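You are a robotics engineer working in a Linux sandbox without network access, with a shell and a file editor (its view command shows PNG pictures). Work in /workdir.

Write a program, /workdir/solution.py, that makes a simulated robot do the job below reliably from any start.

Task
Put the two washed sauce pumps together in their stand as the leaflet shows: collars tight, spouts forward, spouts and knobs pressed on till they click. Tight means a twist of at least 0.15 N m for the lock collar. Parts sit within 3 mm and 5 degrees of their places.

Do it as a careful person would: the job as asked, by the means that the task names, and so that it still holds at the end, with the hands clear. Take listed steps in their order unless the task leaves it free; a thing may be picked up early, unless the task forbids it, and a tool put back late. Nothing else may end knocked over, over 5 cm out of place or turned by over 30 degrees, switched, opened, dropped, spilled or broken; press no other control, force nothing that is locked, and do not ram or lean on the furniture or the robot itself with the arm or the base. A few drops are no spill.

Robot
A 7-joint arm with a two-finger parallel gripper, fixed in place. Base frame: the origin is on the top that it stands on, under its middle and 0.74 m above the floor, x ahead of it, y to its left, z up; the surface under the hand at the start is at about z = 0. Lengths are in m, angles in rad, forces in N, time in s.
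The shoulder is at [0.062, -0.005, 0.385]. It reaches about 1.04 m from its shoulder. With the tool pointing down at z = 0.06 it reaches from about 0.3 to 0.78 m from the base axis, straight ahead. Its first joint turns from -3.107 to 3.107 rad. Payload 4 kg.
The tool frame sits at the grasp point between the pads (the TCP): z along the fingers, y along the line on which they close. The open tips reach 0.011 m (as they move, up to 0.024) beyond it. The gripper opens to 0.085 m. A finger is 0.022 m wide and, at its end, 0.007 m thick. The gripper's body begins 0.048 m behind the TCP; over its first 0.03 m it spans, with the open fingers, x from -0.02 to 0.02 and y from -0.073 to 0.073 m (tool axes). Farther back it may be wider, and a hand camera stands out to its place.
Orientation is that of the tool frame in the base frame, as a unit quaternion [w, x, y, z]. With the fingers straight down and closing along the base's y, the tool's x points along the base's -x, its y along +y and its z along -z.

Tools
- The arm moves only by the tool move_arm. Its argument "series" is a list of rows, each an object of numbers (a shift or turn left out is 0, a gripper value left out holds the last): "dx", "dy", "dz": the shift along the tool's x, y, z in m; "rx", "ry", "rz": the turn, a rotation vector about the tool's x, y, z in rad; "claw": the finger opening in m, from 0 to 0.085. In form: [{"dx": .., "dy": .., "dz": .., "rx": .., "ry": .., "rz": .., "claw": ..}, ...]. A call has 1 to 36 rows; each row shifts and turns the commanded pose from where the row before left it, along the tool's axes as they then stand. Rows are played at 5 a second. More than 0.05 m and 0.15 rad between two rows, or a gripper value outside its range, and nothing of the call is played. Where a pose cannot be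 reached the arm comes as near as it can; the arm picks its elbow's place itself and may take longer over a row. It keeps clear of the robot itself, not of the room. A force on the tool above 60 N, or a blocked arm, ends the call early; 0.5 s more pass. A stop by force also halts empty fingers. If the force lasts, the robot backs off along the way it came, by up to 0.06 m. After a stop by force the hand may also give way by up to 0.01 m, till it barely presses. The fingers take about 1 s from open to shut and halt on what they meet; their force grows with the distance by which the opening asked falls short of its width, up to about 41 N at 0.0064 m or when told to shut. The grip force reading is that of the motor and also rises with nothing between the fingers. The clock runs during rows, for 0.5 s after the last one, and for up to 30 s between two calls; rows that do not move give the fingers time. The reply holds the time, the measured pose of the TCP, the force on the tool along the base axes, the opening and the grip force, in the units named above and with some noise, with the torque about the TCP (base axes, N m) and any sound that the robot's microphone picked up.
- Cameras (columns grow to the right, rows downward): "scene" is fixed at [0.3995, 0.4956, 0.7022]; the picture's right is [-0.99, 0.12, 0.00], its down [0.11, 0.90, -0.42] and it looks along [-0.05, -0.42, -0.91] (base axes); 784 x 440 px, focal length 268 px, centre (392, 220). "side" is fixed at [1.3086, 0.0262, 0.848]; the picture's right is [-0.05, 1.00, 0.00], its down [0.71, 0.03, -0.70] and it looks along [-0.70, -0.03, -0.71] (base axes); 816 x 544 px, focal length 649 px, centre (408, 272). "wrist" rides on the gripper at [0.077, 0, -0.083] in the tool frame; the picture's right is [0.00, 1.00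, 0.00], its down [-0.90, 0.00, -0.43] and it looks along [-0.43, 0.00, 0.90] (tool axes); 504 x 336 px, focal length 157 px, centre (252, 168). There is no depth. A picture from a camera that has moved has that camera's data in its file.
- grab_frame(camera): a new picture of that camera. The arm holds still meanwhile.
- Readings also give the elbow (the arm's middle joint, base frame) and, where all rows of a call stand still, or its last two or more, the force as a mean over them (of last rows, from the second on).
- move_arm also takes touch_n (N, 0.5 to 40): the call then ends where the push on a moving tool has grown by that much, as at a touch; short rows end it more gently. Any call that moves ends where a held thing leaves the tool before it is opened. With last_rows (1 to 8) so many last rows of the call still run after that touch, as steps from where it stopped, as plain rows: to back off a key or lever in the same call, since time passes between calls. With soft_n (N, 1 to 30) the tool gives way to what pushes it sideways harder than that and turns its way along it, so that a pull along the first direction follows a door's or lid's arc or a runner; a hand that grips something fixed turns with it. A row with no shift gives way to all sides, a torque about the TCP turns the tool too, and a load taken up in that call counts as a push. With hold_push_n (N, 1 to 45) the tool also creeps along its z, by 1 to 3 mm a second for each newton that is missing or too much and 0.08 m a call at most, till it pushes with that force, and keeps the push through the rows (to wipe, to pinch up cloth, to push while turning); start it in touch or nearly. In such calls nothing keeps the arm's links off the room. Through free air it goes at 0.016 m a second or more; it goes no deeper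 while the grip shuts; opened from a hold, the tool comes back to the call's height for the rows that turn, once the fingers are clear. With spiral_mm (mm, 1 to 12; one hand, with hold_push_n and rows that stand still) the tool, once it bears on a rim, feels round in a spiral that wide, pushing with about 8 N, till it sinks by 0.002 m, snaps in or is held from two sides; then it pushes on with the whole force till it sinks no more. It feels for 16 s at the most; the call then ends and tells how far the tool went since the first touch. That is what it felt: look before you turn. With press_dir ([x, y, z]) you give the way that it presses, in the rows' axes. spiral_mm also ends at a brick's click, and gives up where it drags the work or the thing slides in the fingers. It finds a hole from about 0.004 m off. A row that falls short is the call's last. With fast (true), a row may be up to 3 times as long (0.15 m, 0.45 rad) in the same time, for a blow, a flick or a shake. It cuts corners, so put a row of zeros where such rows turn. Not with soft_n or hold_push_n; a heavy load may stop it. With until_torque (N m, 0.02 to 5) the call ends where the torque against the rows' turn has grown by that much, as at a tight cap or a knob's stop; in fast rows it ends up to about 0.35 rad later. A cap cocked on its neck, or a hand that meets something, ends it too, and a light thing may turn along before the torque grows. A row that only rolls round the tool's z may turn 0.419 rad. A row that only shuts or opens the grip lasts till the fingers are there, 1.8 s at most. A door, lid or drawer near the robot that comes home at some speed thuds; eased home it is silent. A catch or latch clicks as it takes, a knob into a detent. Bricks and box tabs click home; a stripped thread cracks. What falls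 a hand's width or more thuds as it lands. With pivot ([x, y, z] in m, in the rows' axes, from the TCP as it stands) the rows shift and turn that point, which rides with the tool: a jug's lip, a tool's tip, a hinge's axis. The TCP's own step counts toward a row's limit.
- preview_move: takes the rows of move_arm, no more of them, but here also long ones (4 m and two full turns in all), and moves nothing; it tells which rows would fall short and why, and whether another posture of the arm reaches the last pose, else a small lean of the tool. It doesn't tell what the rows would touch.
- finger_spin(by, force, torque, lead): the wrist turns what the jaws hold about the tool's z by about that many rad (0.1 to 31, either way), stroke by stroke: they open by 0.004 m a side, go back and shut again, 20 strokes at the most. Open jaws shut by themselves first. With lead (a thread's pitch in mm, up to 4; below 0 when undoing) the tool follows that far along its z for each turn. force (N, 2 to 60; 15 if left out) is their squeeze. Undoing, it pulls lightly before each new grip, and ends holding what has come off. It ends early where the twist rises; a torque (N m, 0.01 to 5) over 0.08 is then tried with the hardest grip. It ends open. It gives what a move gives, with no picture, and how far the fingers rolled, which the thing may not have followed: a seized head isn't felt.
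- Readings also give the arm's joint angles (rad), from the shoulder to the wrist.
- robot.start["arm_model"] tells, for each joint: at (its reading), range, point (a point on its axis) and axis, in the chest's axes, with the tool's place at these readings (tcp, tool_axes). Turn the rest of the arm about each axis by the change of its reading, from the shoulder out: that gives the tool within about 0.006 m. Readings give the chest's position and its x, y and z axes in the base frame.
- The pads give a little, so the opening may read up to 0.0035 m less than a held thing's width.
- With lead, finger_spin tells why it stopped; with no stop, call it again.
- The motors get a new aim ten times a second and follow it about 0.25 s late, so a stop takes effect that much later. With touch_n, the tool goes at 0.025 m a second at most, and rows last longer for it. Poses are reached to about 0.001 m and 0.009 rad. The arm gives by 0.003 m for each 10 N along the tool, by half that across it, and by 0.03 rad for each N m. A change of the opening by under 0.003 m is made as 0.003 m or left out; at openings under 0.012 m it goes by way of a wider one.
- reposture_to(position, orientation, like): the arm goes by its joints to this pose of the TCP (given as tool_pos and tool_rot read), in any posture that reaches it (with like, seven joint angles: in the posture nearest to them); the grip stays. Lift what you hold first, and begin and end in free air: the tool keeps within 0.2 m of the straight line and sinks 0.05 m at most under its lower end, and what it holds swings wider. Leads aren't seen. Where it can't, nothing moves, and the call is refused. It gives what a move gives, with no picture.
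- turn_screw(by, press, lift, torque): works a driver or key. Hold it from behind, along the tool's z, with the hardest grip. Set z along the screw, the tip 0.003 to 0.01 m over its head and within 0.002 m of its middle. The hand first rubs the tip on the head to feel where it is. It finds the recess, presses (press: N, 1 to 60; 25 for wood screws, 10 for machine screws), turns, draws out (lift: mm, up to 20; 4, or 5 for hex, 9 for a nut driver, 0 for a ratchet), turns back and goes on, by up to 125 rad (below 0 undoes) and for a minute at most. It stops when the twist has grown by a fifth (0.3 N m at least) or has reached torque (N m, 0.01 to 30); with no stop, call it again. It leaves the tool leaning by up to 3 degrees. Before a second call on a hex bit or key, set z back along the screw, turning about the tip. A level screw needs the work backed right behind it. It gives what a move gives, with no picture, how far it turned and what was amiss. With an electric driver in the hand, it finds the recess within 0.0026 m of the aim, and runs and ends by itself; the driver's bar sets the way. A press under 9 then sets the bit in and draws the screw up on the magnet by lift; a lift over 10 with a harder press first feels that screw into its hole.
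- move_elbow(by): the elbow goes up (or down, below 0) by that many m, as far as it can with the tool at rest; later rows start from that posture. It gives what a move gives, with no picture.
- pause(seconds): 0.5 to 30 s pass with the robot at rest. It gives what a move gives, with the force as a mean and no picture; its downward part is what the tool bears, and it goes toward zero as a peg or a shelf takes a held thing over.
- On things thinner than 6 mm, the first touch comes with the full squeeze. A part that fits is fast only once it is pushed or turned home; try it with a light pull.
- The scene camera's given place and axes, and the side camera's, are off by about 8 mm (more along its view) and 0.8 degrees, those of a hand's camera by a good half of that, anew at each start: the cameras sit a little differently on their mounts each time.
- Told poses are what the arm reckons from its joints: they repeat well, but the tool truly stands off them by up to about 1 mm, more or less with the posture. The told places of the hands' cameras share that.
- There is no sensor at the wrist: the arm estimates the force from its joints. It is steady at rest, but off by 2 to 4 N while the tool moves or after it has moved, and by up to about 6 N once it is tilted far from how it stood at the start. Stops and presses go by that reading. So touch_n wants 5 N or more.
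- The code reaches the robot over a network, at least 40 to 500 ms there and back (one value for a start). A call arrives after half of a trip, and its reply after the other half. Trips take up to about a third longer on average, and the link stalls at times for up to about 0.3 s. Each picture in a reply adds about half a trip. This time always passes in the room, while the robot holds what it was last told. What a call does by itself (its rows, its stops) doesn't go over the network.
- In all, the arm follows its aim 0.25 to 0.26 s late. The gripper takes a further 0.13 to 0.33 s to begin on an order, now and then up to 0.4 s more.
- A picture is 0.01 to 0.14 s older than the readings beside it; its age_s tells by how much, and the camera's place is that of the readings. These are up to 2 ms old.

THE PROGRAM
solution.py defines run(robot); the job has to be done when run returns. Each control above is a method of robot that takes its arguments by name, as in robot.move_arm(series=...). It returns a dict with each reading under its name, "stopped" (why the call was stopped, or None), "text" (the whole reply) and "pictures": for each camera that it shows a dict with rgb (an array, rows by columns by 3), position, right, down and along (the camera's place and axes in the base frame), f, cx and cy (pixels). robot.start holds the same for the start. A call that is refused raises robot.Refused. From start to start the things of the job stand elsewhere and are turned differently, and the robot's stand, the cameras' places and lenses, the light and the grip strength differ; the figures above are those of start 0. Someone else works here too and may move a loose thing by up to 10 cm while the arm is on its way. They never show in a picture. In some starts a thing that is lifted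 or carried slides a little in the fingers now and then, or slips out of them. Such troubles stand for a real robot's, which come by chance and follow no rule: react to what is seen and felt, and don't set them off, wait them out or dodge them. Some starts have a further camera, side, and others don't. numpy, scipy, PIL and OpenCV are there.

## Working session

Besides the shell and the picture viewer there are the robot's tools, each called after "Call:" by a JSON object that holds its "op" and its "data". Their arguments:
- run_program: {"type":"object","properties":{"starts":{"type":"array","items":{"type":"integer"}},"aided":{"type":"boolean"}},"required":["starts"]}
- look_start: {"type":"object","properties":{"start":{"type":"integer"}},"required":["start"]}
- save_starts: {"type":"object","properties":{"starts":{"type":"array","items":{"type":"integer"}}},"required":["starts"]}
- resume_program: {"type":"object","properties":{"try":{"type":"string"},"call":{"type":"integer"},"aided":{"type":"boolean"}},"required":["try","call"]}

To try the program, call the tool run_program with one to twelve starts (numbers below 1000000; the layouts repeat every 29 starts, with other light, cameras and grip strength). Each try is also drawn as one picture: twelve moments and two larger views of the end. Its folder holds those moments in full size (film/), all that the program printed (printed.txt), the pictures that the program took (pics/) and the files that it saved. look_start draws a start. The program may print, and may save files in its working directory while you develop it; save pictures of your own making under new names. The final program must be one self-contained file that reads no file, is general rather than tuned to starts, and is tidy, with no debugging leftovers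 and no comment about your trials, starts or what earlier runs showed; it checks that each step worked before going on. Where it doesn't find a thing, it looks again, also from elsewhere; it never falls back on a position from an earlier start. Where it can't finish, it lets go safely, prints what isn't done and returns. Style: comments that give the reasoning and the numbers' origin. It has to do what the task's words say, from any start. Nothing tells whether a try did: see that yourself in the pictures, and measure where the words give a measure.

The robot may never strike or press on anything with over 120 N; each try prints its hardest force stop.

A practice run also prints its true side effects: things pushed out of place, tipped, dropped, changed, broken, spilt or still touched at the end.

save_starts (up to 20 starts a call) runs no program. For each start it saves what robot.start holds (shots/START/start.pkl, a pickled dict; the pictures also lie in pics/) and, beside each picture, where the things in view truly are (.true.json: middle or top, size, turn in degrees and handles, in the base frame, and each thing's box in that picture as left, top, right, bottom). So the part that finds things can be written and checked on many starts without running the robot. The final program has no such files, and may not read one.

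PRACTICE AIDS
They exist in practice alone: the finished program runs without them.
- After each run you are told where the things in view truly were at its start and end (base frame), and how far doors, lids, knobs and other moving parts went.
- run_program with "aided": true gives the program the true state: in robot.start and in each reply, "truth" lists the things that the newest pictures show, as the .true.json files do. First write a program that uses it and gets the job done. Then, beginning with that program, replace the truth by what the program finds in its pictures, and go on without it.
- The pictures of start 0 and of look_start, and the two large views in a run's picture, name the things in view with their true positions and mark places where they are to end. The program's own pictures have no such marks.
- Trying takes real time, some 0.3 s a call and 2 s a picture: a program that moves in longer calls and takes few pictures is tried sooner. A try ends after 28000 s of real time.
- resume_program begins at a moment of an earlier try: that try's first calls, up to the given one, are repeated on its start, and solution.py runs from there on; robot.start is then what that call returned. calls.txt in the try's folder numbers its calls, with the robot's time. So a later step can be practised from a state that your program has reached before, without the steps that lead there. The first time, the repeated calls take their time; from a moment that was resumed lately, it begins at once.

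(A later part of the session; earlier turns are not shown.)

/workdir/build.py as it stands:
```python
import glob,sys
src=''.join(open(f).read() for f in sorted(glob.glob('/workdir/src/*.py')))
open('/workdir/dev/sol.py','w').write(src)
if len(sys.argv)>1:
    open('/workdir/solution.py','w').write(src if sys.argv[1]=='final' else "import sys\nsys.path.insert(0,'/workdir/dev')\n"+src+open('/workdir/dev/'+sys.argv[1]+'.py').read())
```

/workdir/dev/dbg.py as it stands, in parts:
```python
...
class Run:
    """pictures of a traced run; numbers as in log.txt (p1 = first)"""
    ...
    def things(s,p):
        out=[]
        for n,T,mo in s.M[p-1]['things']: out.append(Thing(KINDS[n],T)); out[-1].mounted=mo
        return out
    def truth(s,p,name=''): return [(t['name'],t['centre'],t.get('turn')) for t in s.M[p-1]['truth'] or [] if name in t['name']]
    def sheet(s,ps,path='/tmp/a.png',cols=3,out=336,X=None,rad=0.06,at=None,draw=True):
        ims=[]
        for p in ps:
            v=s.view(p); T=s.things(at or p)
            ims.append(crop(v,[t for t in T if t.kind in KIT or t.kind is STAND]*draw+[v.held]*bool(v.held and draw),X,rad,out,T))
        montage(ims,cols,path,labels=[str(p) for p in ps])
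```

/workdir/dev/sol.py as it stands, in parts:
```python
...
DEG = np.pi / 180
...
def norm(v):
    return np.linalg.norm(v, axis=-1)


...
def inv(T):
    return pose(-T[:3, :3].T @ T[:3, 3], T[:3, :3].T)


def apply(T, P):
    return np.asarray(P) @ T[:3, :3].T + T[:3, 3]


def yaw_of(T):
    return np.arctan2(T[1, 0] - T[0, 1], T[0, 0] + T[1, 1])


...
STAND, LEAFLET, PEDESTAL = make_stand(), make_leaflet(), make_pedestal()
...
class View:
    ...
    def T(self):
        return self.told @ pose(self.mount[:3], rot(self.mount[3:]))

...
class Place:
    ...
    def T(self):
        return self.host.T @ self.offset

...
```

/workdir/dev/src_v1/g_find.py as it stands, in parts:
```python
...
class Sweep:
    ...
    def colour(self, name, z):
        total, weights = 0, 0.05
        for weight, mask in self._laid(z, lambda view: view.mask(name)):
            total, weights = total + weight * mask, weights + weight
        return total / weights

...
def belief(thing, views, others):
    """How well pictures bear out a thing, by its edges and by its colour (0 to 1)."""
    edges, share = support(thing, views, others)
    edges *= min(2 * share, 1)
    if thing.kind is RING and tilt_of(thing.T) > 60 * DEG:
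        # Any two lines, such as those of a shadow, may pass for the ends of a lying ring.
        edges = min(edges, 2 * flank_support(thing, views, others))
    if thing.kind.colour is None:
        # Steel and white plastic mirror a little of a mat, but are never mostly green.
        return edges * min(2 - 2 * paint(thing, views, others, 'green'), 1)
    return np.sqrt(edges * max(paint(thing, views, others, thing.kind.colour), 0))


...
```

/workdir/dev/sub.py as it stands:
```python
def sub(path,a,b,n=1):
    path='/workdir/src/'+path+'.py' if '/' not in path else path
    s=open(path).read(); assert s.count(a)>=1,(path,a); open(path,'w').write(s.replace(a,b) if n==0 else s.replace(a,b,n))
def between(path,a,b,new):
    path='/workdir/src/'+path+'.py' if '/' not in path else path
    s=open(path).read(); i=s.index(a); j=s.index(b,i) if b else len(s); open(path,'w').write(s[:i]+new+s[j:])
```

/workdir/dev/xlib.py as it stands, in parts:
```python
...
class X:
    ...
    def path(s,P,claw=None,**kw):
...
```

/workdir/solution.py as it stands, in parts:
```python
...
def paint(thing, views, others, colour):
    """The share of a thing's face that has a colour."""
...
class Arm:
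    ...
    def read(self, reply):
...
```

```bash
cd /workdir && python3 - <<'E'
import sys; sys.path.insert(0,'/workdir/dev')
from sub import sub
sub('/workdir/src/g_find.py',"""        # Steel and white plastic mirror a little of a mat, but are never mostly green.
        return edges * min(2 - 2 * paint(thing, views, others, 'green'), 1)
""","""        # Steel and white plastic mirror a little of a mat, but are never mostly of its colour.
        return edges * min(2 - 2 * max(paint(thing, views, others, hue) for hue in ('green', 'blue')), 1)
""")
E
python3 build.py trace; python3 build.py; python3 -c "import ast;ast.parse(open('solution.py').read())"; free -m
```

```text
               total        used        free      shared  buff/cache   available
Mem:            3987         397        3335          13         509        3590
Swap:              0           0           0
```

Call:
{"op": "run_program", "data": {"starts": [1008,1009,1010,1011,1012,1013,1014,1015,1016,1017], "aided": true}}

```text
start 1008: the program ran to its end; ended at 1547 s after 1162 calls; force stops 0; side effects: none; picture: runs/042_start1008/film.png
truly, at the start (base frame, m): sauce jar middle [0.873, -0.263, 0.059], turned -33.0 degrees; pump cover middle [0.661, 0.094, 0.055], turned -17.0 degrees; valve ball middle [0.199, 0.084, 0.009], turned -160.0 degrees; pump plunger middle [0.327, 0.083, 0.077], turned -45.0 degrees; portion ring middle [0.253, 0.461, 0.008], turned -92.0 degrees; outlet valve middle [0.263, 0.348, 0.011], turned 162.0 degrees; sauce jar middle [0.817, -0.093, 0.062], turned -131.0 degrees; pump cover middle [0.477, -0.103, 0.055], turned 47.0 degrees; valve ball middle [0.489, 0.222, 0.017], turned 123.0 degrees; pump plunger middle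 [0.286, 0.125, 0.077], turned -45.0 degrees; portion ring middle [0.184, 0.168, 0.016], turned 153.0 degrees; outlet valve middle [0.552, 0.162, 0.011], turned -145.0 degrees; lock collar middle [0.295, 0.253, 0.017], turned 49.0 degrees; ketchup knob middle [0.332, 0.304, 0.021], turned -45.0 degrees; sauce spout middle [0.249, 0.168, 0.04], turned 135.0 degrees; lock collar middle [0.329, 0.206, 0.017], turned -45.0 degrees
truly, at the end (base frame, m): sauce jar middle [0.479, 0.067, 0.062], turned -45.0 degrees; pump cover middle [0.48, 0.067, 0.081], turned 136.0 degrees; valve ball middle [0.468, 0.055, 0.041], turned -7.0 degrees; pump plunger middle [0.534, -0.013, 0.123], turned -69.0 degrees; portion ring middle [0.467, 0.054, 0.149], turned 145.0 degrees; outlet valve middle [0.503, 0.091, 0.131], turned 91.0 degrees; sauce jar middle [0.547, -0.001, 0.062], turned -45.0 degrees; pump cover middle [0.547, 0.0, 0.081], turned 135.0 degrees; valve ball middle [0.535, -0.013, 0.041], turned 77.0 degrees; pump plunger middle [0.466, 0.054, 0.123], turned 124.0 degrees; portion ring middle [0.534, -0.013, 0.149], turned 2.0 degrees; outlet valve middle [0.571, 0.023, 0.131], turned 64.0 degrees; lock collar middle [0.467, 0.055, 0.132], turned -173.0 degrees; ketchup knob middle [0.534, -0.013, 0.195], turned -111.0 degrees; sauce spout middle [0.587, 0.04, 0.152], turned 135.0 degrees; lock collar middle [0.535, -0.013, 0.132], turned 52.0 degrees
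Trying again, as the part slipped out of the fingers.
Trying again, as the jar would not go in.
Trying again, as the part slipped out of the fingers.
Both pumps are assembled.

start 1009: the program ran to its end; ended at 1619 s after 1153 calls; force stops 0; side effects: none; picture: runs/042_start1009/film.png
truly, at the start (base frame, m): sauce jar middle [0.278, -0.538, 0.054], turned 125.0 degrees; pump cover middle [-0.068, -0.281, 0.061], turned 101.0 degrees; valve ball middle [0.731, -0.458, 0.009], turned -126.0 degrees; pump plunger middle [0.477, -0.29, 0.077], turned 180.0 degrees; portion ring middle [0.29, -0.258, 0.008], turned 171.0 degrees; outlet valve middle [0.72, -0.516, 0.011], turned 130.0 degrees; sauce jar middle [0.042, -0.518, 0.062], turned -40.0 degrees; pump cover middle [-0.137, -0.438, 0.055], turned -18.0 degrees; valve ball middle [0.628, -0.149, 0.009], turned 106.0 degrees; pump plunger middle [0.536, -0.29, 0.077], turned 180.0 degrees; portion ring middle [0.412, -0.267, 0.008], turned -66.0 degrees; outlet valve middle [0.716, -0.439, 0.011], turned -151.0 degrees; lock collar middle [0.557, -0.45, 0.017], turned 180.0 degrees; ketchup knob middle [0.63, -0.45, 0.021], turned 180.0 degrees; sauce spout middle [0.802, -0.512, 0.013], turned -104.0 degrees; lock collar middle [0.563, -0.378, 0.017], turned 180.0 degrees
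truly, at the end (base frame, m): sauce jar middle [0.263, -0.386, 0.062], turned 180.0 degrees; pump cover middle [0.262, -0.386, 0.081], turned 0.0 degrees; valve ball middle [0.359, -0.37, 0.041], turned 120.0 degrees; pump plunger middle [0.262, -0.369, 0.123], turned 104.0 degrees; portion ring middle [0.262, -0.369, 0.149], turned 131.0 degrees; outlet valve middle [0.36, -0.42, 0.131], turned 89.0 degrees; sauce jar middle [0.359, -0.386, 0.062], turned 0.0 degrees; pump cover middle [0.359, -0.387, 0.081], turned 0.0 degrees; valve ball middle [0.262, -0.368, 0.041], turned 48.0 degrees; pump plunger middle [0.359, -0.369, 0.123], turned 135.0 degrees; portion ring middle [0.359, -0.369, 0.149], turned -87.0 degrees; outlet valve middle [0.262, -0.42, 0.131], turned 152.0 degrees; lock collar middle [0.359, -0.369, 0.132], turned 132.0 degrees; ketchup knob middle [0.262, -0.369, 0.195], turned 137.0 degrees; sauce spout middle [0.359, -0.444, 0.152], turned -1.0 degrees; lock collar middle [0.262, -0.368, 0.132], turned 127.0 degrees
Trying again, as the part slipped out of the fingers.
Trying again, as the part slipped out of the fingers.
Both pumps are assembled.

start 1010: the program ran to its end; ended at 1443 s after 991 calls; force stops 0; side effects: none; picture: runs/042_start1010/film.png
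truly, at the start (base frame, m): sauce jar middle [0.837, -0.189, 0.062], turned 58.0 degrees; pump cover middle [0.747, -0.412, 0.029], turned 110.0 degrees; valve ball middle [0.639, 0.058, 0.009], turned 179.0 degrees; pump plunger middle [0.363, 0.048, 0.077], turned -45.0 degrees; portion ring middle [0.398, -0.024, 0.008], turned -6.0 degrees; outlet valve middle [0.659, 0.088, 0.011], turned -25.0 degrees; sauce jar middle [0.793, -0.024, 0.062], turned -27.0 degrees; pump cover middle [0.652, -0.18, 0.063], turned 134.0 degrees; valve ball middle [0.331, 0.372, 0.009], turned -26.0 degrees; pump plunger middle [0.321, 0.089, 0.077], turned -45.0 degrees; portion ring middle [0.601, 0.106, 0.008], turned -65.0 degrees; outlet valve middle [0.379, 0.082, 0.019], turned 166.0 degrees; lock collar middle [0.46, 0.174, 0.017], turned -18.0 degrees; ketchup knob middle [0.311, 0.209, 0.021], turned -14.0 degrees; sauce spout middle [0.211, 0.069, 0.013], turned -139.0 degrees; lock collar middle [0.364, 0.171, 0.017], turned -45.0 degrees
truly, at the end (base frame, m): sauce jar middle [0.515, 0.031, 0.062], turned 135.0 degrees; pump cover middle [0.515, 0.032, 0.081], turned 136.0 degrees; valve ball middle [0.572, -0.05, 0.041], turned -20.0 degrees; pump plunger middle [0.571, -0.05, 0.123], turned 114.0 degrees; portion ring middle [0.502, 0.018, 0.149], turned -174.0 degrees; outlet valve middle [0.606, -0.012, 0.131], turned -73.0 degrees; sauce jar middle [0.583, -0.037, 0.062], turned -45.0 degrees; pump cover middle [0.584, -0.037, 0.081], turned 136.0 degrees; valve ball middle [0.502, 0.019, 0.041], turned 97.0 degrees; pump plunger middle [0.502, 0.019, 0.123], turned 133.0 degrees; portion ring middle [0.571, -0.05, 0.149], turned 82.0 degrees; outlet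 valve middle [0.538, 0.055, 0.131], turned 154.0 degrees; lock collar middle [0.571, -0.05, 0.132], turned -135.0 degrees; ketchup knob middle [0.571, -0.05, 0.195], turned -169.0 degrees; sauce spout middle [0.623, 0.004, 0.152], turned 136.0 degrees; lock collar middle [0.502, 0.019, 0.132], turned -161.0 degrees
Trying again, as the part slipped out of the fingers.
Both pumps are assembled.

start 1011: the program ran to its end; ended at 1410 s after 881 calls; force stops 0; side effects: none; picture: runs/042_start1011/film.png
truly, at the start (base frame, m): sauce jar middle [0.845, -0.118, 0.062], turned 147.0 degrees; pump cover middle [0.77, -0.269, 0.059], turned -133.0 degrees; valve ball middle [0.659, 0.106, 0.009], turned -144.0 degrees; pump plunger middle [0.363, 0.118, 0.077], turned -45.0 degrees; portion ring middle [0.339, 0.424, 0.008], turned 146.0 degrees; outlet valve middle [0.574, 0.275, 0.011], turned -9.0 degrees; sauce jar middle [0.621, 0.192, 0.054], turned 140.0 degrees; pump cover middle [0.64, -0.116, 0.063], turned 135.0 degrees; valve ball middle [0.705, 0.081, 0.009], turned 70.0 degrees; pump plunger middle [0.321, 0.16, 0.077], turned -45.0 degrees; portion ring middle [0.397, 0.031, 0.008], turned -132.0 degrees; outlet valve middle [0.435, 0.404, 0.019], turned -155.0 degrees; lock collar middle [0.419, 0.288, 0.017], turned -45.0 degrees; ketchup knob middle [0.368, 0.34, 0.021], turned -45.0 degrees; sauce spout middle [0.284, 0.204, 0.04], turned 135.0 degrees; lock collar middle [0.364, 0.241, 0.017], turned -45.0 degrees
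truly, at the end (base frame, m): sauce jar middle [0.513, 0.101, 0.062], turned 135.0 degrees; pump cover middle [0.513, 0.101, 0.081], turned 135.0 degrees; valve ball middle [0.57, 0.021, 0.041], turned -70.0 degrees; pump plunger middle [0.57, 0.02, 0.123], turned -44.0 degrees; portion ring middle [0.5, 0.088, 0.149], turned 30.0 degrees; outlet valve middle [0.606, 0.057, 0.131], turned -90.0 degrees; sauce jar middle [0.583, 0.033, 0.062], turned 135.0 degrees; pump cover middle [0.583, 0.033, 0.081], turned 135.0 degrees; valve ball middle [0.501, 0.089, 0.041], turned 19.0 degrees; pump plunger middle [0.5, 0.088, 0.123], turned -50.0 degrees; portion ring middle [0.57, 0.02, 0.149], turned 51.0 degrees; outlet valve middle [0.536, 0.125, 0.131], turned 103.0 degrees; lock collar middle [0.5, 0.088, 0.132], turned 165.0 degrees; ketchup knob middle [0.57, 0.02, 0.195], turned -102.0 degrees; sauce spout middle [0.623, 0.074, 0.152], turned 136.0 degrees; lock collar middle [0.57, 0.02, 0.132], turned -97.0 degrees
Both pumps are assembled.

start 1012: the program ran to its end; ended at 1751 s after 992 calls; force stops 0; side effects: none; picture: runs/042_start1012/film.png
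truly, at the start (base frame, m): sauce jar middle [0.803, -0.122, 0.062], turned 115.0 degrees; pump cover middle [0.809, -0.312, 0.055], turned 97.0 degrees; valve ball middle [0.342, 0.351, 0.009], turned 171.0 degrees; pump plunger middle [0.363, 0.048, 0.077], turned -45.0 degrees; portion ring middle [0.445, -0.097, 0.008], turned -146.0 degrees; outlet valve middle [0.584, 0.235, 0.011], turned 47.0 degrees; sauce jar middle [0.62, 0.136, 0.054], turned -151.0 degrees; pump cover middle [0.578, -0.18, 0.063], turned 124.0 degrees; valve ball middle [0.366, -0.006, 0.009], turned 97.0 degrees; pump plunger middle [0.321, 0.089, 0.077], turned -45.0 degrees; portion ring middle [0.419, 0.373, 0.008], turned 47.0 degrees; outlet valve middle [0.475, 0.095, 0.007], turned 48.0 degrees; lock collar middle [0.419, 0.217, 0.017], turned -45.0 degrees; ketchup knob middle [0.368, 0.269, 0.021], turned -45.0 degrees; sauce spout middle [0.206, 0.108, 0.013], turned -86.0 degrees; lock collar middle [0.364, 0.171, 0.017], turned -45.0 degrees
truly, at the end (base frame, m): sauce jar middle [0.515, 0.031, 0.062], turned 135.0 degrees; pump cover middle [0.515, 0.031, 0.081], turned 136.0 degrees; valve ball middle [0.503, 0.018, 0.041], turned -52.0 degrees; pump plunger middle [0.571, -0.049, 0.123], turned -50.0 degrees; portion ring middle [0.571, -0.049, 0.149], turned -10.0 degrees; outlet valve middle [0.539, 0.054, 0.131], turned -52.0 degrees; sauce jar middle [0.583, -0.037, 0.062], turned 135.0 degrees; pump cover middle [0.584, -0.037, 0.081], turned 136.0 degrees; valve ball middle [0.572, -0.049, 0.041], turned 66.0 degrees; pump plunger middle [0.502, 0.018, 0.123], turned 131.0 degrees; portion ring middle [0.503, 0.018, 0.149], turned -94.0 degrees; outlet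 valve middle [0.607, -0.014, 0.131], turned 69.0 degrees; lock collar middle [0.503, 0.018, 0.132], turned -138.0 degrees; ketchup knob middle [0.571, -0.049, 0.195], turned -103.0 degrees; sauce spout middle [0.624, 0.004, 0.152], turned 136.0 degrees; lock collar middle [0.571, -0.05, 0.132], turned -164.0 degrees
Both pumps are assembled.

start 1013: the program ran to its end; ended at 1383 s after 868 calls; force stops 0; side effects: none; picture: runs/042_start1013/film.png
truly, at the start (base frame, m): sauce jar middle [0.878, -0.182, 0.062], turned 160.0 degrees; pump cover middle [0.738, -0.288, 0.063], turned 138.0 degrees; valve ball middle [0.62, 0.087, 0.009], turned -173.0 degrees; pump plunger middle [0.363, 0.048, 0.077], turned -45.0 degrees; portion ring middle [0.702, 0.025, 0.008], turned 141.0 degrees; outlet valve middle [0.158, 0.068, 0.011], turned 121.0 degrees; sauce jar middle [0.762, -0.079, 0.062], turned 35.0 degrees; pump cover middle [0.657, -0.214, 0.063], turned 138.0 degrees; valve ball middle [0.349, 0.379, 0.009], turned -57.0 degrees; pump plunger middle [0.321, 0.089, 0.077], turned -45.0 degrees; portion ring middle [0.566, 0.237, 0.008], turned -70.0 degrees; outlet valve middle [0.362, 0.435, 0.011], turned 113.0 degrees; lock collar middle [0.419, 0.217, 0.017], turned -45.0 degrees; ketchup knob middle [0.368, 0.269, 0.021], turned -45.0 degrees; sauce spout middle [0.284, 0.133, 0.04], turned 135.0 degrees; lock collar middle [0.364, 0.171, 0.017], turned -45.0 degrees
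truly, at the end (base frame, m): sauce jar middle [0.515, 0.031, 0.062], turned 135.0 degrees; pump cover middle [0.516, 0.032, 0.081], turned 135.0 degrees; valve ball middle [0.569, -0.049, 0.041], turned -5.0 degrees; pump plunger middle [0.568, -0.05, 0.123], turned -83.0 degrees; portion ring middle [0.568, -0.05, 0.149], turned 115.0 degrees; outlet valve middle [0.605, -0.015, 0.131], turned -68.0 degrees; sauce jar middle [0.582, -0.038, 0.062], turned 134.0 degrees; pump cover middle [0.581, -0.038, 0.081], turned 135.0 degrees; valve ball middle [0.504, 0.019, 0.041], turned 155.0 degrees; pump plunger middle [0.502, 0.019, 0.123], turned 149.0 degrees; portion ring middle [0.503, 0.019, 0.149], turned 177.0 degrees; outlet valve middle [0.539, 0.055, 0.131], turned -15.0 degrees; lock collar middle [0.503, 0.019, 0.132], turned -133.0 degrees; ketchup knob middle [0.568, -0.05, 0.195], turned -103.0 degrees; sauce spout middle [0.622, 0.003, 0.152], turned 135.0 degrees; lock collar middle [0.568, -0.05, 0.132], turned 119.0 degrees
Both pumps are assembled.

start 1014: the program ran to its end; ended at 1793 s after 930 calls; force stops 0; side effects: none; picture: runs/042_start1014/film.png
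truly, at the start (base frame, m): sauce jar middle [0.861, -0.17, 0.062], turned 145.0 degrees; pump cover middle [0.802, -0.386, 0.029], turned 126.0 degrees; valve ball middle [0.435, 0.094, 0.017], turned 55.0 degrees; pump plunger middle [0.327, 0.012, 0.077], turned -45.0 degrees; portion ring middle [0.557, 0.09, 0.008], turned -124.0 degrees; outlet valve middle [0.6, 0.161, 0.011], turned -40.0 degrees; sauce jar middle [0.642, 0.04, 0.054], turned -138.0 degrees; pump cover middle [0.568, -0.257, 0.063], turned -139.0 degrees; valve ball middle [0.439, 0.277, 0.009], turned -124.0 degrees; pump plunger middle [0.286, 0.054, 0.077], turned -45.0 degrees; portion ring middle [0.134, 0.039, 0.008], turned 34.0 degrees; outlet valve middle [0.37, -0.031, 0.011], turned 14.0 degrees; lock collar middle [0.384, 0.182, 0.017], turned -45.0 degrees; ketchup knob middle [0.322, 0.218, 0.021], turned 8.0 degrees; sauce spout middle [0.502, 0.151, 0.018], turned -19.0 degrees; lock collar middle [0.329, 0.135, 0.017], turned -45.0 degrees
truly, at the end (base frame, m): sauce jar middle [0.48, -0.004, 0.062], turned 135.0 degrees; pump cover middle [0.48, -0.004, 0.081], turned 136.0 degrees; valve ball middle [0.534, -0.084, 0.041], turned -54.0 degrees; pump plunger middle [0.534, -0.085, 0.123], turned -45.0 degrees; portion ring middle [0.533, -0.084, 0.149], turned -158.0 degrees; outlet valve middle [0.503, 0.02, 0.131], turned -60.0 degrees; sauce jar middle [0.546, -0.073, 0.062], turned 135.0 degrees; pump cover middle [0.546, -0.072, 0.081], turned 135.0 degrees; valve ball middle [0.467, -0.016, 0.041], turned 75.0 degrees; pump plunger middle [0.467, -0.017, 0.123], turned -119.0 degrees; portion ring middle [0.467, -0.017, 0.149], turned -89.0 degrees; outlet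 valve middle [0.57, -0.049, 0.131], turned -176.0 degrees; lock collar middle [0.467, -0.017, 0.132], turned 75.0 degrees; ketchup knob middle [0.534, -0.085, 0.195], turned 136.0 degrees; sauce spout middle [0.586, -0.031, 0.152], turned 135.0 degrees; lock collar middle [0.533, -0.085, 0.132], turned -164.0 degrees
Both pumps are assembled.

start 1015: the program ran to its end; ended at 1786 s after 897 calls; force stops 0; side effects: none; picture: runs/042_start1015/film.png
truly, at the start (base frame, m): sauce jar middle [0.312, -0.343, 0.06], turned -44.0 degrees; pump cover middle [0.16, -0.207, 0.055], turned 79.0 degrees; valve ball middle [0.518, 0.449, 0.009], turned -45.0 degrees; pump plunger middle [0.542, 0.203, 0.077], turned -135.0 degrees; portion ring middle [0.618, -0.052, 0.008], turned 85.0 degrees; outlet valve middle [0.722, 0.09, 0.019], turned 140.0 degrees; sauce jar middle [0.433, -0.141, 0.062], turned 31.0 degrees; pump cover middle [0.307, -0.024, 0.063], turned -115.0 degrees; valve ball middle [0.506, 0.222, 0.017], turned -67.0 degrees; pump plunger middle [0.584, 0.245, 0.077], turned -135.0 degrees; portion ring middle [0.39, 0.079, 0.008], turned -1.0 degrees; outlet valve middle [0.807, 0.073, 0.011], turned -91.0 degrees; lock collar middle [0.712, 0.146, 0.017], turned -135.0 degrees; ketchup knob middle [0.764, 0.198, 0.021], turned -135.0 degrees; sauce spout middle [0.628, 0.281, 0.04], turned 45.0 degrees; lock collar middle [0.677, 0.211, 0.017], turned -179.0 degrees
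truly, at the end (base frame, m): sauce jar middle [0.526, 0.052, 0.062], turned 45.0 degrees; pump cover middle [0.525, 0.053, 0.081], turned 45.0 degrees; valve ball middle [0.512, 0.066, 0.041], turned 128.0 degrees; pump plunger middle [0.447, -0.003, 0.123], turned 160.0 degrees; portion ring middle [0.513, 0.066, 0.149], turned -49.0 degrees; outlet valve middle [0.483, -0.039, 0.131], turned 99.0 degrees; sauce jar middle [0.459, -0.016, 0.062], turned 45.0 degrees; pump cover middle [0.459, -0.016, 0.081], turned 45.0 degrees; valve ball middle [0.447, -0.003, 0.041], turned -112.0 degrees; pump plunger middle [0.513, 0.066, 0.123], turned 167.0 degrees; portion ring middle [0.446, -0.003, 0.149], turned -142.0 degrees; outlet valve middle [0.549, 0.03, 0.131], turned 94.0 degrees; lock collar middle [0.447, -0.003, 0.132], turned -163.0 degrees; ketchup knob middle [0.447, -0.003, 0.195], turned -130.0 degrees; sauce spout middle [0.499, -0.057, 0.152], turned 44.0 degrees; lock collar middle [0.513, 0.066, 0.132], turned 57.0 degrees
Both pumps are assembled.

start 1016: the program ran to its end; ended at 1781 s after 1029 calls; force stops 0; side effects: none; picture: runs/042_start1016/film.png
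truly, at the start (base frame, m): sauce jar middle [0.784, -0.096, 0.062], turned -34.0 degrees; pump cover middle [0.797, -0.291, 0.055], turned -44.0 degrees; valve ball middle [0.25, 0.084, 0.009], turned -145.0 degrees; pump plunger middle [0.363, 0.048, 0.077], turned -45.0 degrees; portion ring middle [0.584, 0.188, 0.008], turned -121.0 degrees; outlet valve middle [0.458, 0.078, 0.011], turned -114.0 degrees; sauce jar middle [0.72, 0.016, 0.061], turned 46.0 degrees; pump cover middle [0.603, -0.167, 0.063], turned 128.0 degrees; valve ball middle [0.591, 0.096, 0.009], turned 178.0 degrees; pump plunger middle [0.321, 0.089, 0.077], turned -45.0 degrees; portion ring middle [0.171, 0.017, 0.008], turned 95.0 degrees; outlet valve middle [0.552, 0.259, 0.011], turned 14.0 degrees; lock collar middle [0.438, 0.193, 0.017], turned -176.0 degrees; ketchup knob middle [0.374, 0.248, 0.021], turned -39.0 degrees; sauce spout middle [0.448, 0.354, 0.013], turned 82.0 degrees; lock collar middle [0.364, 0.171, 0.017], turned -45.0 degrees
truly, at the end (base frame, m): sauce jar middle [0.514, 0.03, 0.062], turned -45.0 degrees; pump cover middle [0.513, 0.029, 0.081], turned 135.0 degrees; valve ball middle [0.501, 0.017, 0.041], turned -134.0 degrees; pump plunger middle [0.57, -0.05, 0.123], turned -73.0 degrees; portion ring middle [0.571, -0.05, 0.149], turned 134.0 degrees; outlet valve middle [0.606, -0.013, 0.131], turned -34.0 degrees; sauce jar middle [0.583, -0.037, 0.062], turned 135.0 degrees; pump cover middle [0.583, -0.036, 0.081], turned 136.0 degrees; valve ball middle [0.569, -0.049, 0.041], turned 32.0 degrees; pump plunger middle [0.5, 0.017, 0.123], turned 129.0 degrees; portion ring middle [0.5, 0.017, 0.149], turned -35.0 degrees; outlet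 valve middle [0.537, 0.052, 0.131], turned -62.0 degrees; lock collar middle [0.571, -0.049, 0.132], turned 131.0 degrees; ketchup knob middle [0.57, -0.05, 0.195], turned -93.0 degrees; sauce spout middle [0.623, 0.004, 0.152], turned 135.0 degrees; lock collar middle [0.501, 0.016, 0.132], turned -165.0 degrees
Trying again, as the part slipped out of the fingers.
Trying again, as the part slipped out of the fingers.
Both pumps are assembled.

start 1017: the program ran to its end; ended at 1505 s after 933 calls; force stops 0; side effects: none; picture: runs/042_start1017/film.png
truly, at the start (base frame, m): sauce jar middle [0.323, -0.813, 0.058], turned -80.0 degrees; pump cover middle [0.529, -0.478, 0.055], turned -77.0 degrees; valve ball middle [0.331, -0.183, 0.017], turned -15.0 degrees; pump plunger middle [0.29, -0.223, 0.077], turned -90.0 degrees; portion ring middle [0.268, -0.366, 0.008], turned 52.0 degrees; outlet valve middle [0.558, -0.315, 0.011], turned 74.0 degrees; sauce jar middle [0.486, -0.802, 0.061], turned -69.0 degrees; pump cover middle [0.318, -0.604, 0.063], turned 84.0 degrees; valve ball middle [0.559, -0.003, 0.009], turned -104.0 degrees; pump plunger middle [0.29, -0.164, 0.077], turned -90.0 degrees; portion ring middle [0.309, -0.095, 0.016], turned -32.0 degrees; outlet valve middle [0.355, -0.27, 0.011], turned 128.0 degrees; lock collar middle [0.45, -0.143, 0.017], turned -90.0 degrees; ketchup knob middle [0.45, -0.07, 0.021], turned -90.0 degrees; sauce spout middle [0.427, -0.014, 0.015], turned 121.0 degrees; lock collar middle [0.378, -0.137, 0.017], turned -90.0 degrees
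truly, at the end (base frame, m): sauce jar middle [0.386, -0.342, 0.062], turned -90.0 degrees; pump cover middle [0.386, -0.439, 0.081], turned 89.0 degrees; valve ball middle [0.369, -0.439, 0.041], turned -160.0 degrees; pump plunger middle [0.368, -0.439, 0.123], turned -100.0 degrees; portion ring middle [0.368, -0.439, 0.149], turned 13.0 degrees; outlet valve middle [0.419, -0.343, 0.131], turned 48.0 degrees; sauce jar middle [0.386, -0.439, 0.062], turned -90.0 degrees; pump cover middle [0.385, -0.343, 0.081], turned 90.0 degrees; valve ball middle [0.367, -0.342, 0.041], turned 137.0 degrees; pump plunger middle [0.367, -0.343, 0.123], turned 77.0 degrees; portion ring middle [0.367, -0.343, 0.149], turned -150.0 degrees; outlet valve middle [0.419, -0.44, 0.131], turned -148.0 degrees; lock collar middle [0.367, -0.343, 0.132], turned 140.0 degrees; ketchup knob middle [0.368, -0.439, 0.195], turned 138.0 degrees; sauce spout middle [0.443, -0.44, 0.152], turned 90.0 degrees; lock collar middle [0.368, -0.439, 0.132], turned 138.0 degrees
Both pumps are assembled.
```

```bash
cd /workdir && grep -B26 -A12 "would not go in" runs/042_start1008/log.txt | cut -c1-170 | head -70; cat > dev/t52.py <<'E'
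from dbg import *
import sys
rows=[]
for d in sorted(glob.glob('/workdir/runs/04[12]_*')):
    r=Run(d.split('/')[-1]); n=len(r.M)
    S=[t for t in r.things(n) if t.kind is STAND][0]
    # last truth seen per name
    tr=r.M[-1]['truth']
    out=[]
    for name,x in (('sauce jar',0),('pump cover',0),('pump plunger',-18),('outlet valve',33)):
        for t in tr or []:
            if t['name']==name and t['centre'][2]>0.05:
                p=apply(inv(S.T),t['centre'])*1000
                e=np.array([p[0]-x,p[1]-48*np.sign(p[1])]); out.append('%s(%.1f %.1f)'%(name.split()[1][:3],*e)); rows.append((name,norm(e)))
    print(d[-13:],np.round(S.T[:2,3]*1000,1),'%.1f'%(yaw_of(S.T)/DEG),*out)
for n in ('sauce jar','pump cover','pump plunger','outlet valve'): print(n,np.round(np.percentile([e for k,e in rows if k==n],[50,90,100]),1))
E
dev/py t52.py
```

```text
  61   96 p15 survey [] [0.3 0.4 -3.1]
  61   96 p15 == clear_round_stand  real 400
  61   96 p15 == jar in place red  real 400
  69  105 p17  seen jar [817.1 -93.2 61.9] y139 t0.6 err[0.1 -0.2 -0.1] b0.72
  71  109 p17  plan 1.2 w58 lean 15/15 open 80/70 -> stand
  76  118 p18 !! take the part slipped out of the fingers
  76  118 p18 RECOVER the part slipped out of the fingers
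  93  139 p22  hunted ['jar [875.9 -264.7 57.2] y56 t2.9 err[2.9 -1.7 -1.8]', 'jar [770.9 -130.5 35.0] y-117 t89.9 err[-1.1 -0.5 -2.0]']
 117  167 p28  seen jar [770.5 -130.0 35.7] y154 t89.1 err[-1.5 -0.0 -1.3] b0.68
 117  167 p28  no plan
 117  167 p28 MAKE ROOM
 141  194 p34  seen jar [770.7 -130.3 33.8] y151 t89.5 err[-1.3 -0.3 -3.2] b0.63
 143  208 p34  plan 10.5 w3 lean 45/45 open 17/15 -> stand
 151  218 p35  took jar [770.8 -130.2 35.7] y-27 t88.9 err[-1.2 -0.2 -1.3] moved [0.1 0.1 1.8] w3.2
 151  218 p35  way 68 foot [48, 28, 92, 104, 105, 110, 104, 105, 86]
 155  224 p36  inhand jar [546.9 -2.4 142.7] y45 t0.8 err[-17.1 17.6 5.7] d [0.6 0.0 -0.4] [-0.1  1.   0.1] s0.22
 155  224 p36  aim mouth [0.0 0.0 44.0] seat [0.0 0.0 -0.0]
 208  269 p36  short 47.2 off [-5.7 4.1]
 213  273 p37  inhand jar [546.6 -2.9 142.3] y45 t1.8 err[-17.4 17.1 6.3] d [2.0 -0.0 -0.6] [ 0.   1.7 -0. ] s0.22
 213  273 p37  aim mouth [0.0 0.0 44.0] seat [0.0 0.0 -0.0]
 266  320 p37  short 49.9 off [3.0 -5.1]
 271  323 p38  inhand jar [547.9 -2.8 141.9] y46 t2.4 err[-18.1 18.2 5.9] d [1.2 -0.0 0.0] [ 0.3 -2.7 -0.3] s0.24
 271  323 p38  aim mouth [0.0 0.0 44.0] seat [0.0 0.0 0.0]
 274  326 p39  inhand jar [546.5 -2.5 141.7] y45 t0.3 err[-17.5 18.5 5.7] d [0.8 0.0 -0.3] [-0.   0.8  0. ] s0.24
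 274  326 p39  aim mouth [0.0 0.0 44.0] seat [0.0 0.0 0.0]
 326  372 p39  short 46.9 off [-4.9 3.7]
 327  373 p39 RECOVER the jar would not go in
 327  373 p39  way 68 foot [86, 80, 108, 111, 120, 134, 155, 177, 47]
 356  410 p45  seen jar [772.3 -120.3 36.0] y156 t89.3 err[-1.7 0.7 -1.0] b0.65
 359  420 p45  raised [48.8 65.0 24.2] tool [-0.3 -0.3 -0.5]
 361  422 p45  plan 9.7 w3 lean 44/45 open 25/15 -> stand
 369  431 p46  took jar [772.2 -120.3 36.3] y-24 t89.2 err[-1.8 0.7 -0.7] moved [-0.1 -0.0 0.2] w2.7
 369  431 p46  way 69 foot [51, 30, 108, 114, 105, 110, 105, 107, 86]
 373  437 p47  inhand jar [546.7 -1.1 139.9] y45 t0.9 err[-0.3 -0.1 -0.1] d [-0.9 0.0 0.0] [ 0.  -0.7 -0. ] s0.67
 373  437 p47  aim mouth [0.0 0.0 44.0] seat [0.0 0.0 -0.0]
 378  444 p47  short -0.3 off [-0.5 0.5]
 386  451 p49  measured
 386  451 p49  accept jar [546.1 -1.9 62.2] y45 t0.8 err[0.1 0.1 0.2] rel [-0.9 0.0 0.2] -0.4 b0.72
 386  451 p49 == jar in place yel  real 758
041_start1001 [548.5  -3.4] 45.0 jar(-0.0 0.7) jar(0.7 -0.1) cov(-0.0 0.7) cov(0.7 -1.5) plu(1.0 -0.8) plu(-0.4 0.7) val(0.2 -1.4) val(1.6 -1.6)
041_start1002 [547.4  -4.3] 45.0 jar(0.6 -0.1) jar(1.4 -1.0) cov(1.4 -1.0) cov(1.3 -0.8) plu(1.0 -1.0) plu(0.2 -0.1) val(0.9 -0.9) val(1.5 -1.5)
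041_start1003 [548.1  -2.9] 45.1 jar(0.5 -0.8) jar(-0.1 0.1) cov(-0.8 0.8) cov(1.2 -0.1) plu(0.8 -0.0) plu(-1.2 0.9) val(-1.2 0.8) val(1.4 -0.8)
041_start1007 [477.6  -3.6] 45.0 jar(-0.0 -0.5) jar(0.7 0.0) cov(-0.0 -0.5) cov(1.4 -0.7) plu(0.3 0.0) plu(-0.4 -0.5) val(0.2 -1.2) val(1.7 0.1)
/041_start229 [548.   -3.4] 45.0 jar(1.0 -0.4) jar(1.0 -0.5) cov(0.3 0.3) cov(1.7 -1.2) plu(1.3 -1.2) plu(-0.8 -0.4) val(-0.2 0.3) val(1.9 -0.5)
/041_start232 [491.2  17.8] -45.0 jar(-0.2 0.1) jar(1.1 1.3) cov(-0.2 0.1) cov(0.4 0.6) plu(0.8 -0.1) plu(0.1 0.8) val(-0.0 0.6) val(0.7 0.1)
/041_start240 [491.5 -52.8] -44.9 jar(0.6 0.3) jar(1.2 0.8) cov(-0.1 -0.4) cov(1.2 0.8) plu(1.5 0.1) plu(0.9 -0.4) val(1.4 1.5) val(0.8 -0.4)
042_start1008 [512.8  31.9] 45.0 jar(0.9 0.7) jar(0.9 0.5) cov(1.6 -0.0) cov(1.6 1.2) plu(1.3 1.2) plu(0.5 0.7) val(1.9 0.7) val(1.9 0.5)
042_start1009 [ 310.  -384.7] -90.0 jar(1.3 1.0) jar(1.2 1.0) cov(1.3 -0.0) cov(2.2 1.0) plu(2.3 -0.0) plu(2.2 1.0) val(2.2 2.0) val(2.3 0.0)
042_start1010 [547.8  -3.2] 45.0 jar(1.0 -0.6) jar(1.0 -0.8) cov(1.7 0.1) cov(1.7 -1.5) plu(1.3 -1.5) plu(1.4 0.1) val(2.0 0.6) val(1.3 0.1)
042_start1011 [547.4  66.7] 44.9 jar(-0.1 0.6) jar(1.4 -1.0) cov(-0.1 0.6) cov(1.4 -1.0) plu(1.0 -1.0) plu(-0.5 0.6) val(1.6 -0.2) val(0.1 1.3)
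042_start1012 [548.4  -3.1] 45.0 jar(0.6 -0.3) jar(0.5 -0.5) cov(0.6 -0.3) cov(1.2 -1.2) plu(1.6 -0.4) plu(0.2 -0.3) val(0.8 -1.0) val(0.8 -1.2)
042_start1013 [548.   -3.6] 45.0 jar(1.1 -0.3) jar(-0.3 -0.4) cov(2.6 -0.3) cov(-1.0 0.3) plu(-0.7 1.0) plu(1.5 0.5) val(-0.8 -0.4) val(2.1 -0.3)
042_start1014 [512.2 -38.8] 45.0 jar(1.8 -0.6) jar(-0.3 -0.1) cov(1.8 -0.6) cov(0.4 0.6) plu(0.8 -0.1) plu(1.4 -0.6) val(2.0 0.1) val(0.7 -0.1)
042_start1015 [491.7  18. ] -45.0 jar(0.3 0.3) jar(0.9 0.8) cov(-1.1 0.3) cov(0.9 0.8) plu(1.2 1.5) plu(-0.8 1.0) val(1.1 1.5) val(-0.9 1.0)
042_start1016 [547.2  -3.6] 44.9 jar(0.2 -0.7) jar(1.7 -0.9) cov(-1.2 -0.7) cov(2.5 -0.2) plu(1.4 -0.9) plu(-0.9 -0.0) val(2.0 -0.1) val(-1.0 -1.4)
042_start1017 [ 384.4 -389.9] -0.1 jar(1.5 -0.1) jar(1.6 -1.1) cov(1.6 -1.1) cov(0.5 -1.1) plu(1.6 -1.1) plu(0.5 -1.1) val(1.5 -1.1) val(1.6 -2.1)
sauce jar [1.1 1.7 2. ]
pump cover [1.4 2.2 2.6]
pump plunger [1.3 2.  2.5]
outlet valve [1.7 2.2 3. ]
```

```bash
cd /workdir && cat > dev/t50.py <<'E'
from dbg import *
r=Run('042_start1008')
r.sheet([35,36,39,46,47,48],cols=3,out=336)
for p in (35,36,37,39,40,45,46,47): print(p,r.truth(p,'jar'))
E
dev/py t50.py;  sed -n '/^143 /,/^160 /p;/^361 /,/^374 /p' runs/042_start1008/moves.txt | cut -c1-170
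```

```text
35 [('sauce jar', [0.873, -0.263, 0.059], None), ('sauce jar', [0.772, -0.13, 0.037], None)]
36 [('sauce jar', [0.873, -0.263, 0.059], None), ('sauce jar', [0.564, -0.02, 0.137], None)]
37 [('sauce jar', [0.873, -0.263, 0.059], None), ('sauce jar', [0.564, -0.02, 0.136], None)]
39 [('sauce jar', [0.873, -0.263, 0.059], None), ('sauce jar', [0.564, -0.021, 0.136], None)]
40 [('sauce jar', [0.873, -0.263, 0.059], None), ('sauce jar', [0.774, -0.121, 0.037], None)]
45 [('sauce jar', [0.873, -0.263, 0.059], None), ('sauce jar', [0.774, -0.121, 0.037], None)]
46 [('sauce jar', [0.873, -0.263, 0.059], None), ('sauce jar', [0.774, -0.121, 0.037], None)]
47 [('sauce jar', [0.873, -0.263, 0.059], None), ('sauce jar', [0.547, -0.001, 0.14], None)]
143 208.3 move_arm 18  [679.3 -202.0 91.3] F [2.6, -0.7, -0.5] M [0.15, 0.26, 0.58] w16.8 e [0.35, -0.29, 0.48] j [0.8, -0.4, 1.2, -1.2]   
144 209.4 pause 0 {'seconds': 0.5} [679.5 -201.9 91.2] F [2.3, -0.5, -0.6] M [0.13, 0.26, 0.54] w16.8 e [0.35, -0.29, 0.48] j [0.8, -0.4, 1.2, -1.2]   
146 212.9 move_arm 14 {'touch_n': 11} [694.5 -166.9 51.7] F [1.7, -1.9, 0.4] M [0.07, 0.09, 0.41] w16.8 e [0.36, -0.28, 0.46] j [0.9, -0.4, 1.1, -1.2]   
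147 213.6 move_arm 1  [694.5 -166.0 52.4] F [1.2, -0.6, -1.0] M [0.25, 0.09, 0.31] w16.8 e [0.36, -0.28, 0.46] j [0.9, -0.4, 1.0, -1.2]   
148 214.3 move_arm 1  [694.6 -166.1 52.3] F [0.9, -0.1, -1.1] M [0.2, 0.04, 0.14] w16.8 e [0.36, -0.28, 0.46] j [0.9, -0.4, 1.1, -1.2]   
149 215.1 move_arm 1  [694.6 -166.3 52.4] F [0.2, -0.3, -0.7] M [0.26, -0.07, 0.18] w16.8 e [0.36, -0.28, 0.46] j [0.9, -0.4, 1.1, -1.2]   
150 216.4 move_arm 1  [694.6 -166.4 52.3] F [0.3, -0.4, -0.5] M [0.24, -0.05, 0.18] w2.7 e [0.36, -0.28, 0.46] j [0.9, -0.4, 1.1, -1.2]   
151 218.0 move_arm 5  [694.8 -166.6 96.9] F [2.0, 2.1, -3.9] M [0.01, 0.09, 0.29] w3.2 e [0.35, -0.28, 0.49] j [0.9, -0.4, 1.1, -1.2]   
153 223.0 move_arm 19  [499.5 -29.4 208.6] F [-1.4, 0.9, -0.2] M [0.09, -0.1, 0.24] w3.2 e [0.19, 0.32, 0.62] j [2.3, 1.3, -0.2, -2.5]   
154 224.1 pause 0 {'seconds': 0.5} [499.3 -29.3 208.5] F [-1.1, 0.7, 0.0] M [0.12, -0.02, 0.23] w3.2 e [0.19, 0.32, 0.62] j [2.3, 1.3, -0.2, -2.5]   
156 225.6 move_arm 4  [500.3 -30.3 176.6] F [-1.6, 2.0, 4.1] M [-0.1, -0.11, 0.0] w2.7 e [0.21, 0.35, 0.56] j [2.3, 1.1, -0.3, -2.4]   
157 226.4 move_arm 1  [499.9 -29.8 176.3] F [-1.1, 1.7, 6.6] M [-0.23, -0.16, -0.01] w2.7 e [0.21, 0.35, 0.56] j [2.3, 1.1, -0.3, -2.4]   
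158 227.1 move_arm 1  [499.6 -29.4 176.0] F [-3.1, 2.6, 10.3] M [-0.19, -0.14, -0.04] w2.7 e [0.21, 0.35, 0.57] j [2.3, 1.2, -0.3, -2.4]   
159 227.9 move_arm 1  [499.6 -29.4 176.0] F [-3.5, 4.1, 12.7] M [-0.15, -0.12, -0.05] w2.7 e [0.21, 0.35, 0.57] j [2.3, 1.2, -0.3, -2.4]   
160 228.9 move_arm 13 {'touch_n': 7} [500.1 -29.4 175.9] F [-1.1, 1.9, 0.8] M [-0.14, -0.2, -0.13] w2.7 e [0.21, 0.34, 0.57] j [2.3, 1.2, -0.3, -2.4]  stopped in row 2: t
361 421.5 move_arm 3  [681.7 -194.3 90.7] F [1.2, 0.8, -1.7] M [0.18, -0.04, 0.18] w24.8 e [0.39, -0.24, 0.5] j [0.9, -0.8, 1.3, -1.0]   
362 422.5 pause 0 {'seconds': 0.5} [681.6 -194.1 90.8] F [1.1, 0.8, -1.4] M [0.15, -0.02, 0.19] w24.8 e [0.39, -0.24, 0.5] j [0.9, -0.8, 1.3, -1.0]   
364 426.0 move_arm 14 {'touch_n': 11} [697.5 -159.1 51.8] F [2.4, 0.6, 1.1] M [-0.21, 0.19, 0.36] w24.8 e [0.4, -0.23, 0.47] j [0.9, -0.8, 1.2, -1.0]   
365 426.7 move_arm 1  [697.2 -159.6 51.6] F [1.9, 0.7, 0.8] M [-0.16, 0.11, 0.34] w24.8 e [0.4, -0.23, 0.47] j [0.9, -0.8, 1.2, -1.0]   
366 427.5 move_arm 1  [697.1 -159.6 51.2] F [2.7, 0.7, 0.7] M [-0.09, 0.21, 0.3] w24.8 e [0.4, -0.23, 0.47] j [0.9, -0.8, 1.2, -1.0]   
367 428.2 move_arm 1  [697.5 -158.6 52.4] F [2.6, -0.2, -0.3] M [0.13, 0.17, 0.45] w24.8 e [0.4, -0.23, 0.47] j [0.9, -0.8, 1.2, -1.0]   
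368 429.8 move_arm 1  [697.5 -158.7 52.2] F [2.7, -0.4, -0.4] M [0.13, 0.19, 0.43] w3.2 e [0.4, -0.23, 0.47] j [0.9, -0.8, 1.2, -1.0]   
369 431.3 move_arm 5  [697.4 -159.1 97.7] F [0.6, -1.0, -2.4] M [0.24, 0.18, 0.24] w2.7 e [0.4, -0.22, 0.5] j [0.9, -0.8, 1.2, -1.0]   
371 435.8 move_arm 18  [499.4 -27.7 206.2] F [-2.4, 0.0, 0.7] M [0.17, -0.25, 0.19] w2.7 e [0.2, 0.29, 0.65] j [2.3, 0.4, -0.0, -1.6]   
372 436.8 pause 0 {'seconds': 0.5} [499.6 -27.7 206.5] F [-2.2, 0.3, 0.8] M [0.15, -0.21, 0.14] w2.7 e [0.2, 0.29, 0.65] j [2.3, 0.4, -0.0, -1.6]   
374 438.4 move_arm 4  [499.5 -28.6 174.8] F [-1.4, 0.8, 0.3] M [0.03, -0.13, 0.15] w2.7 e [0.22, 0.32, 0.61] j [2.3, 0.4, -0.2, -1.7]   
```

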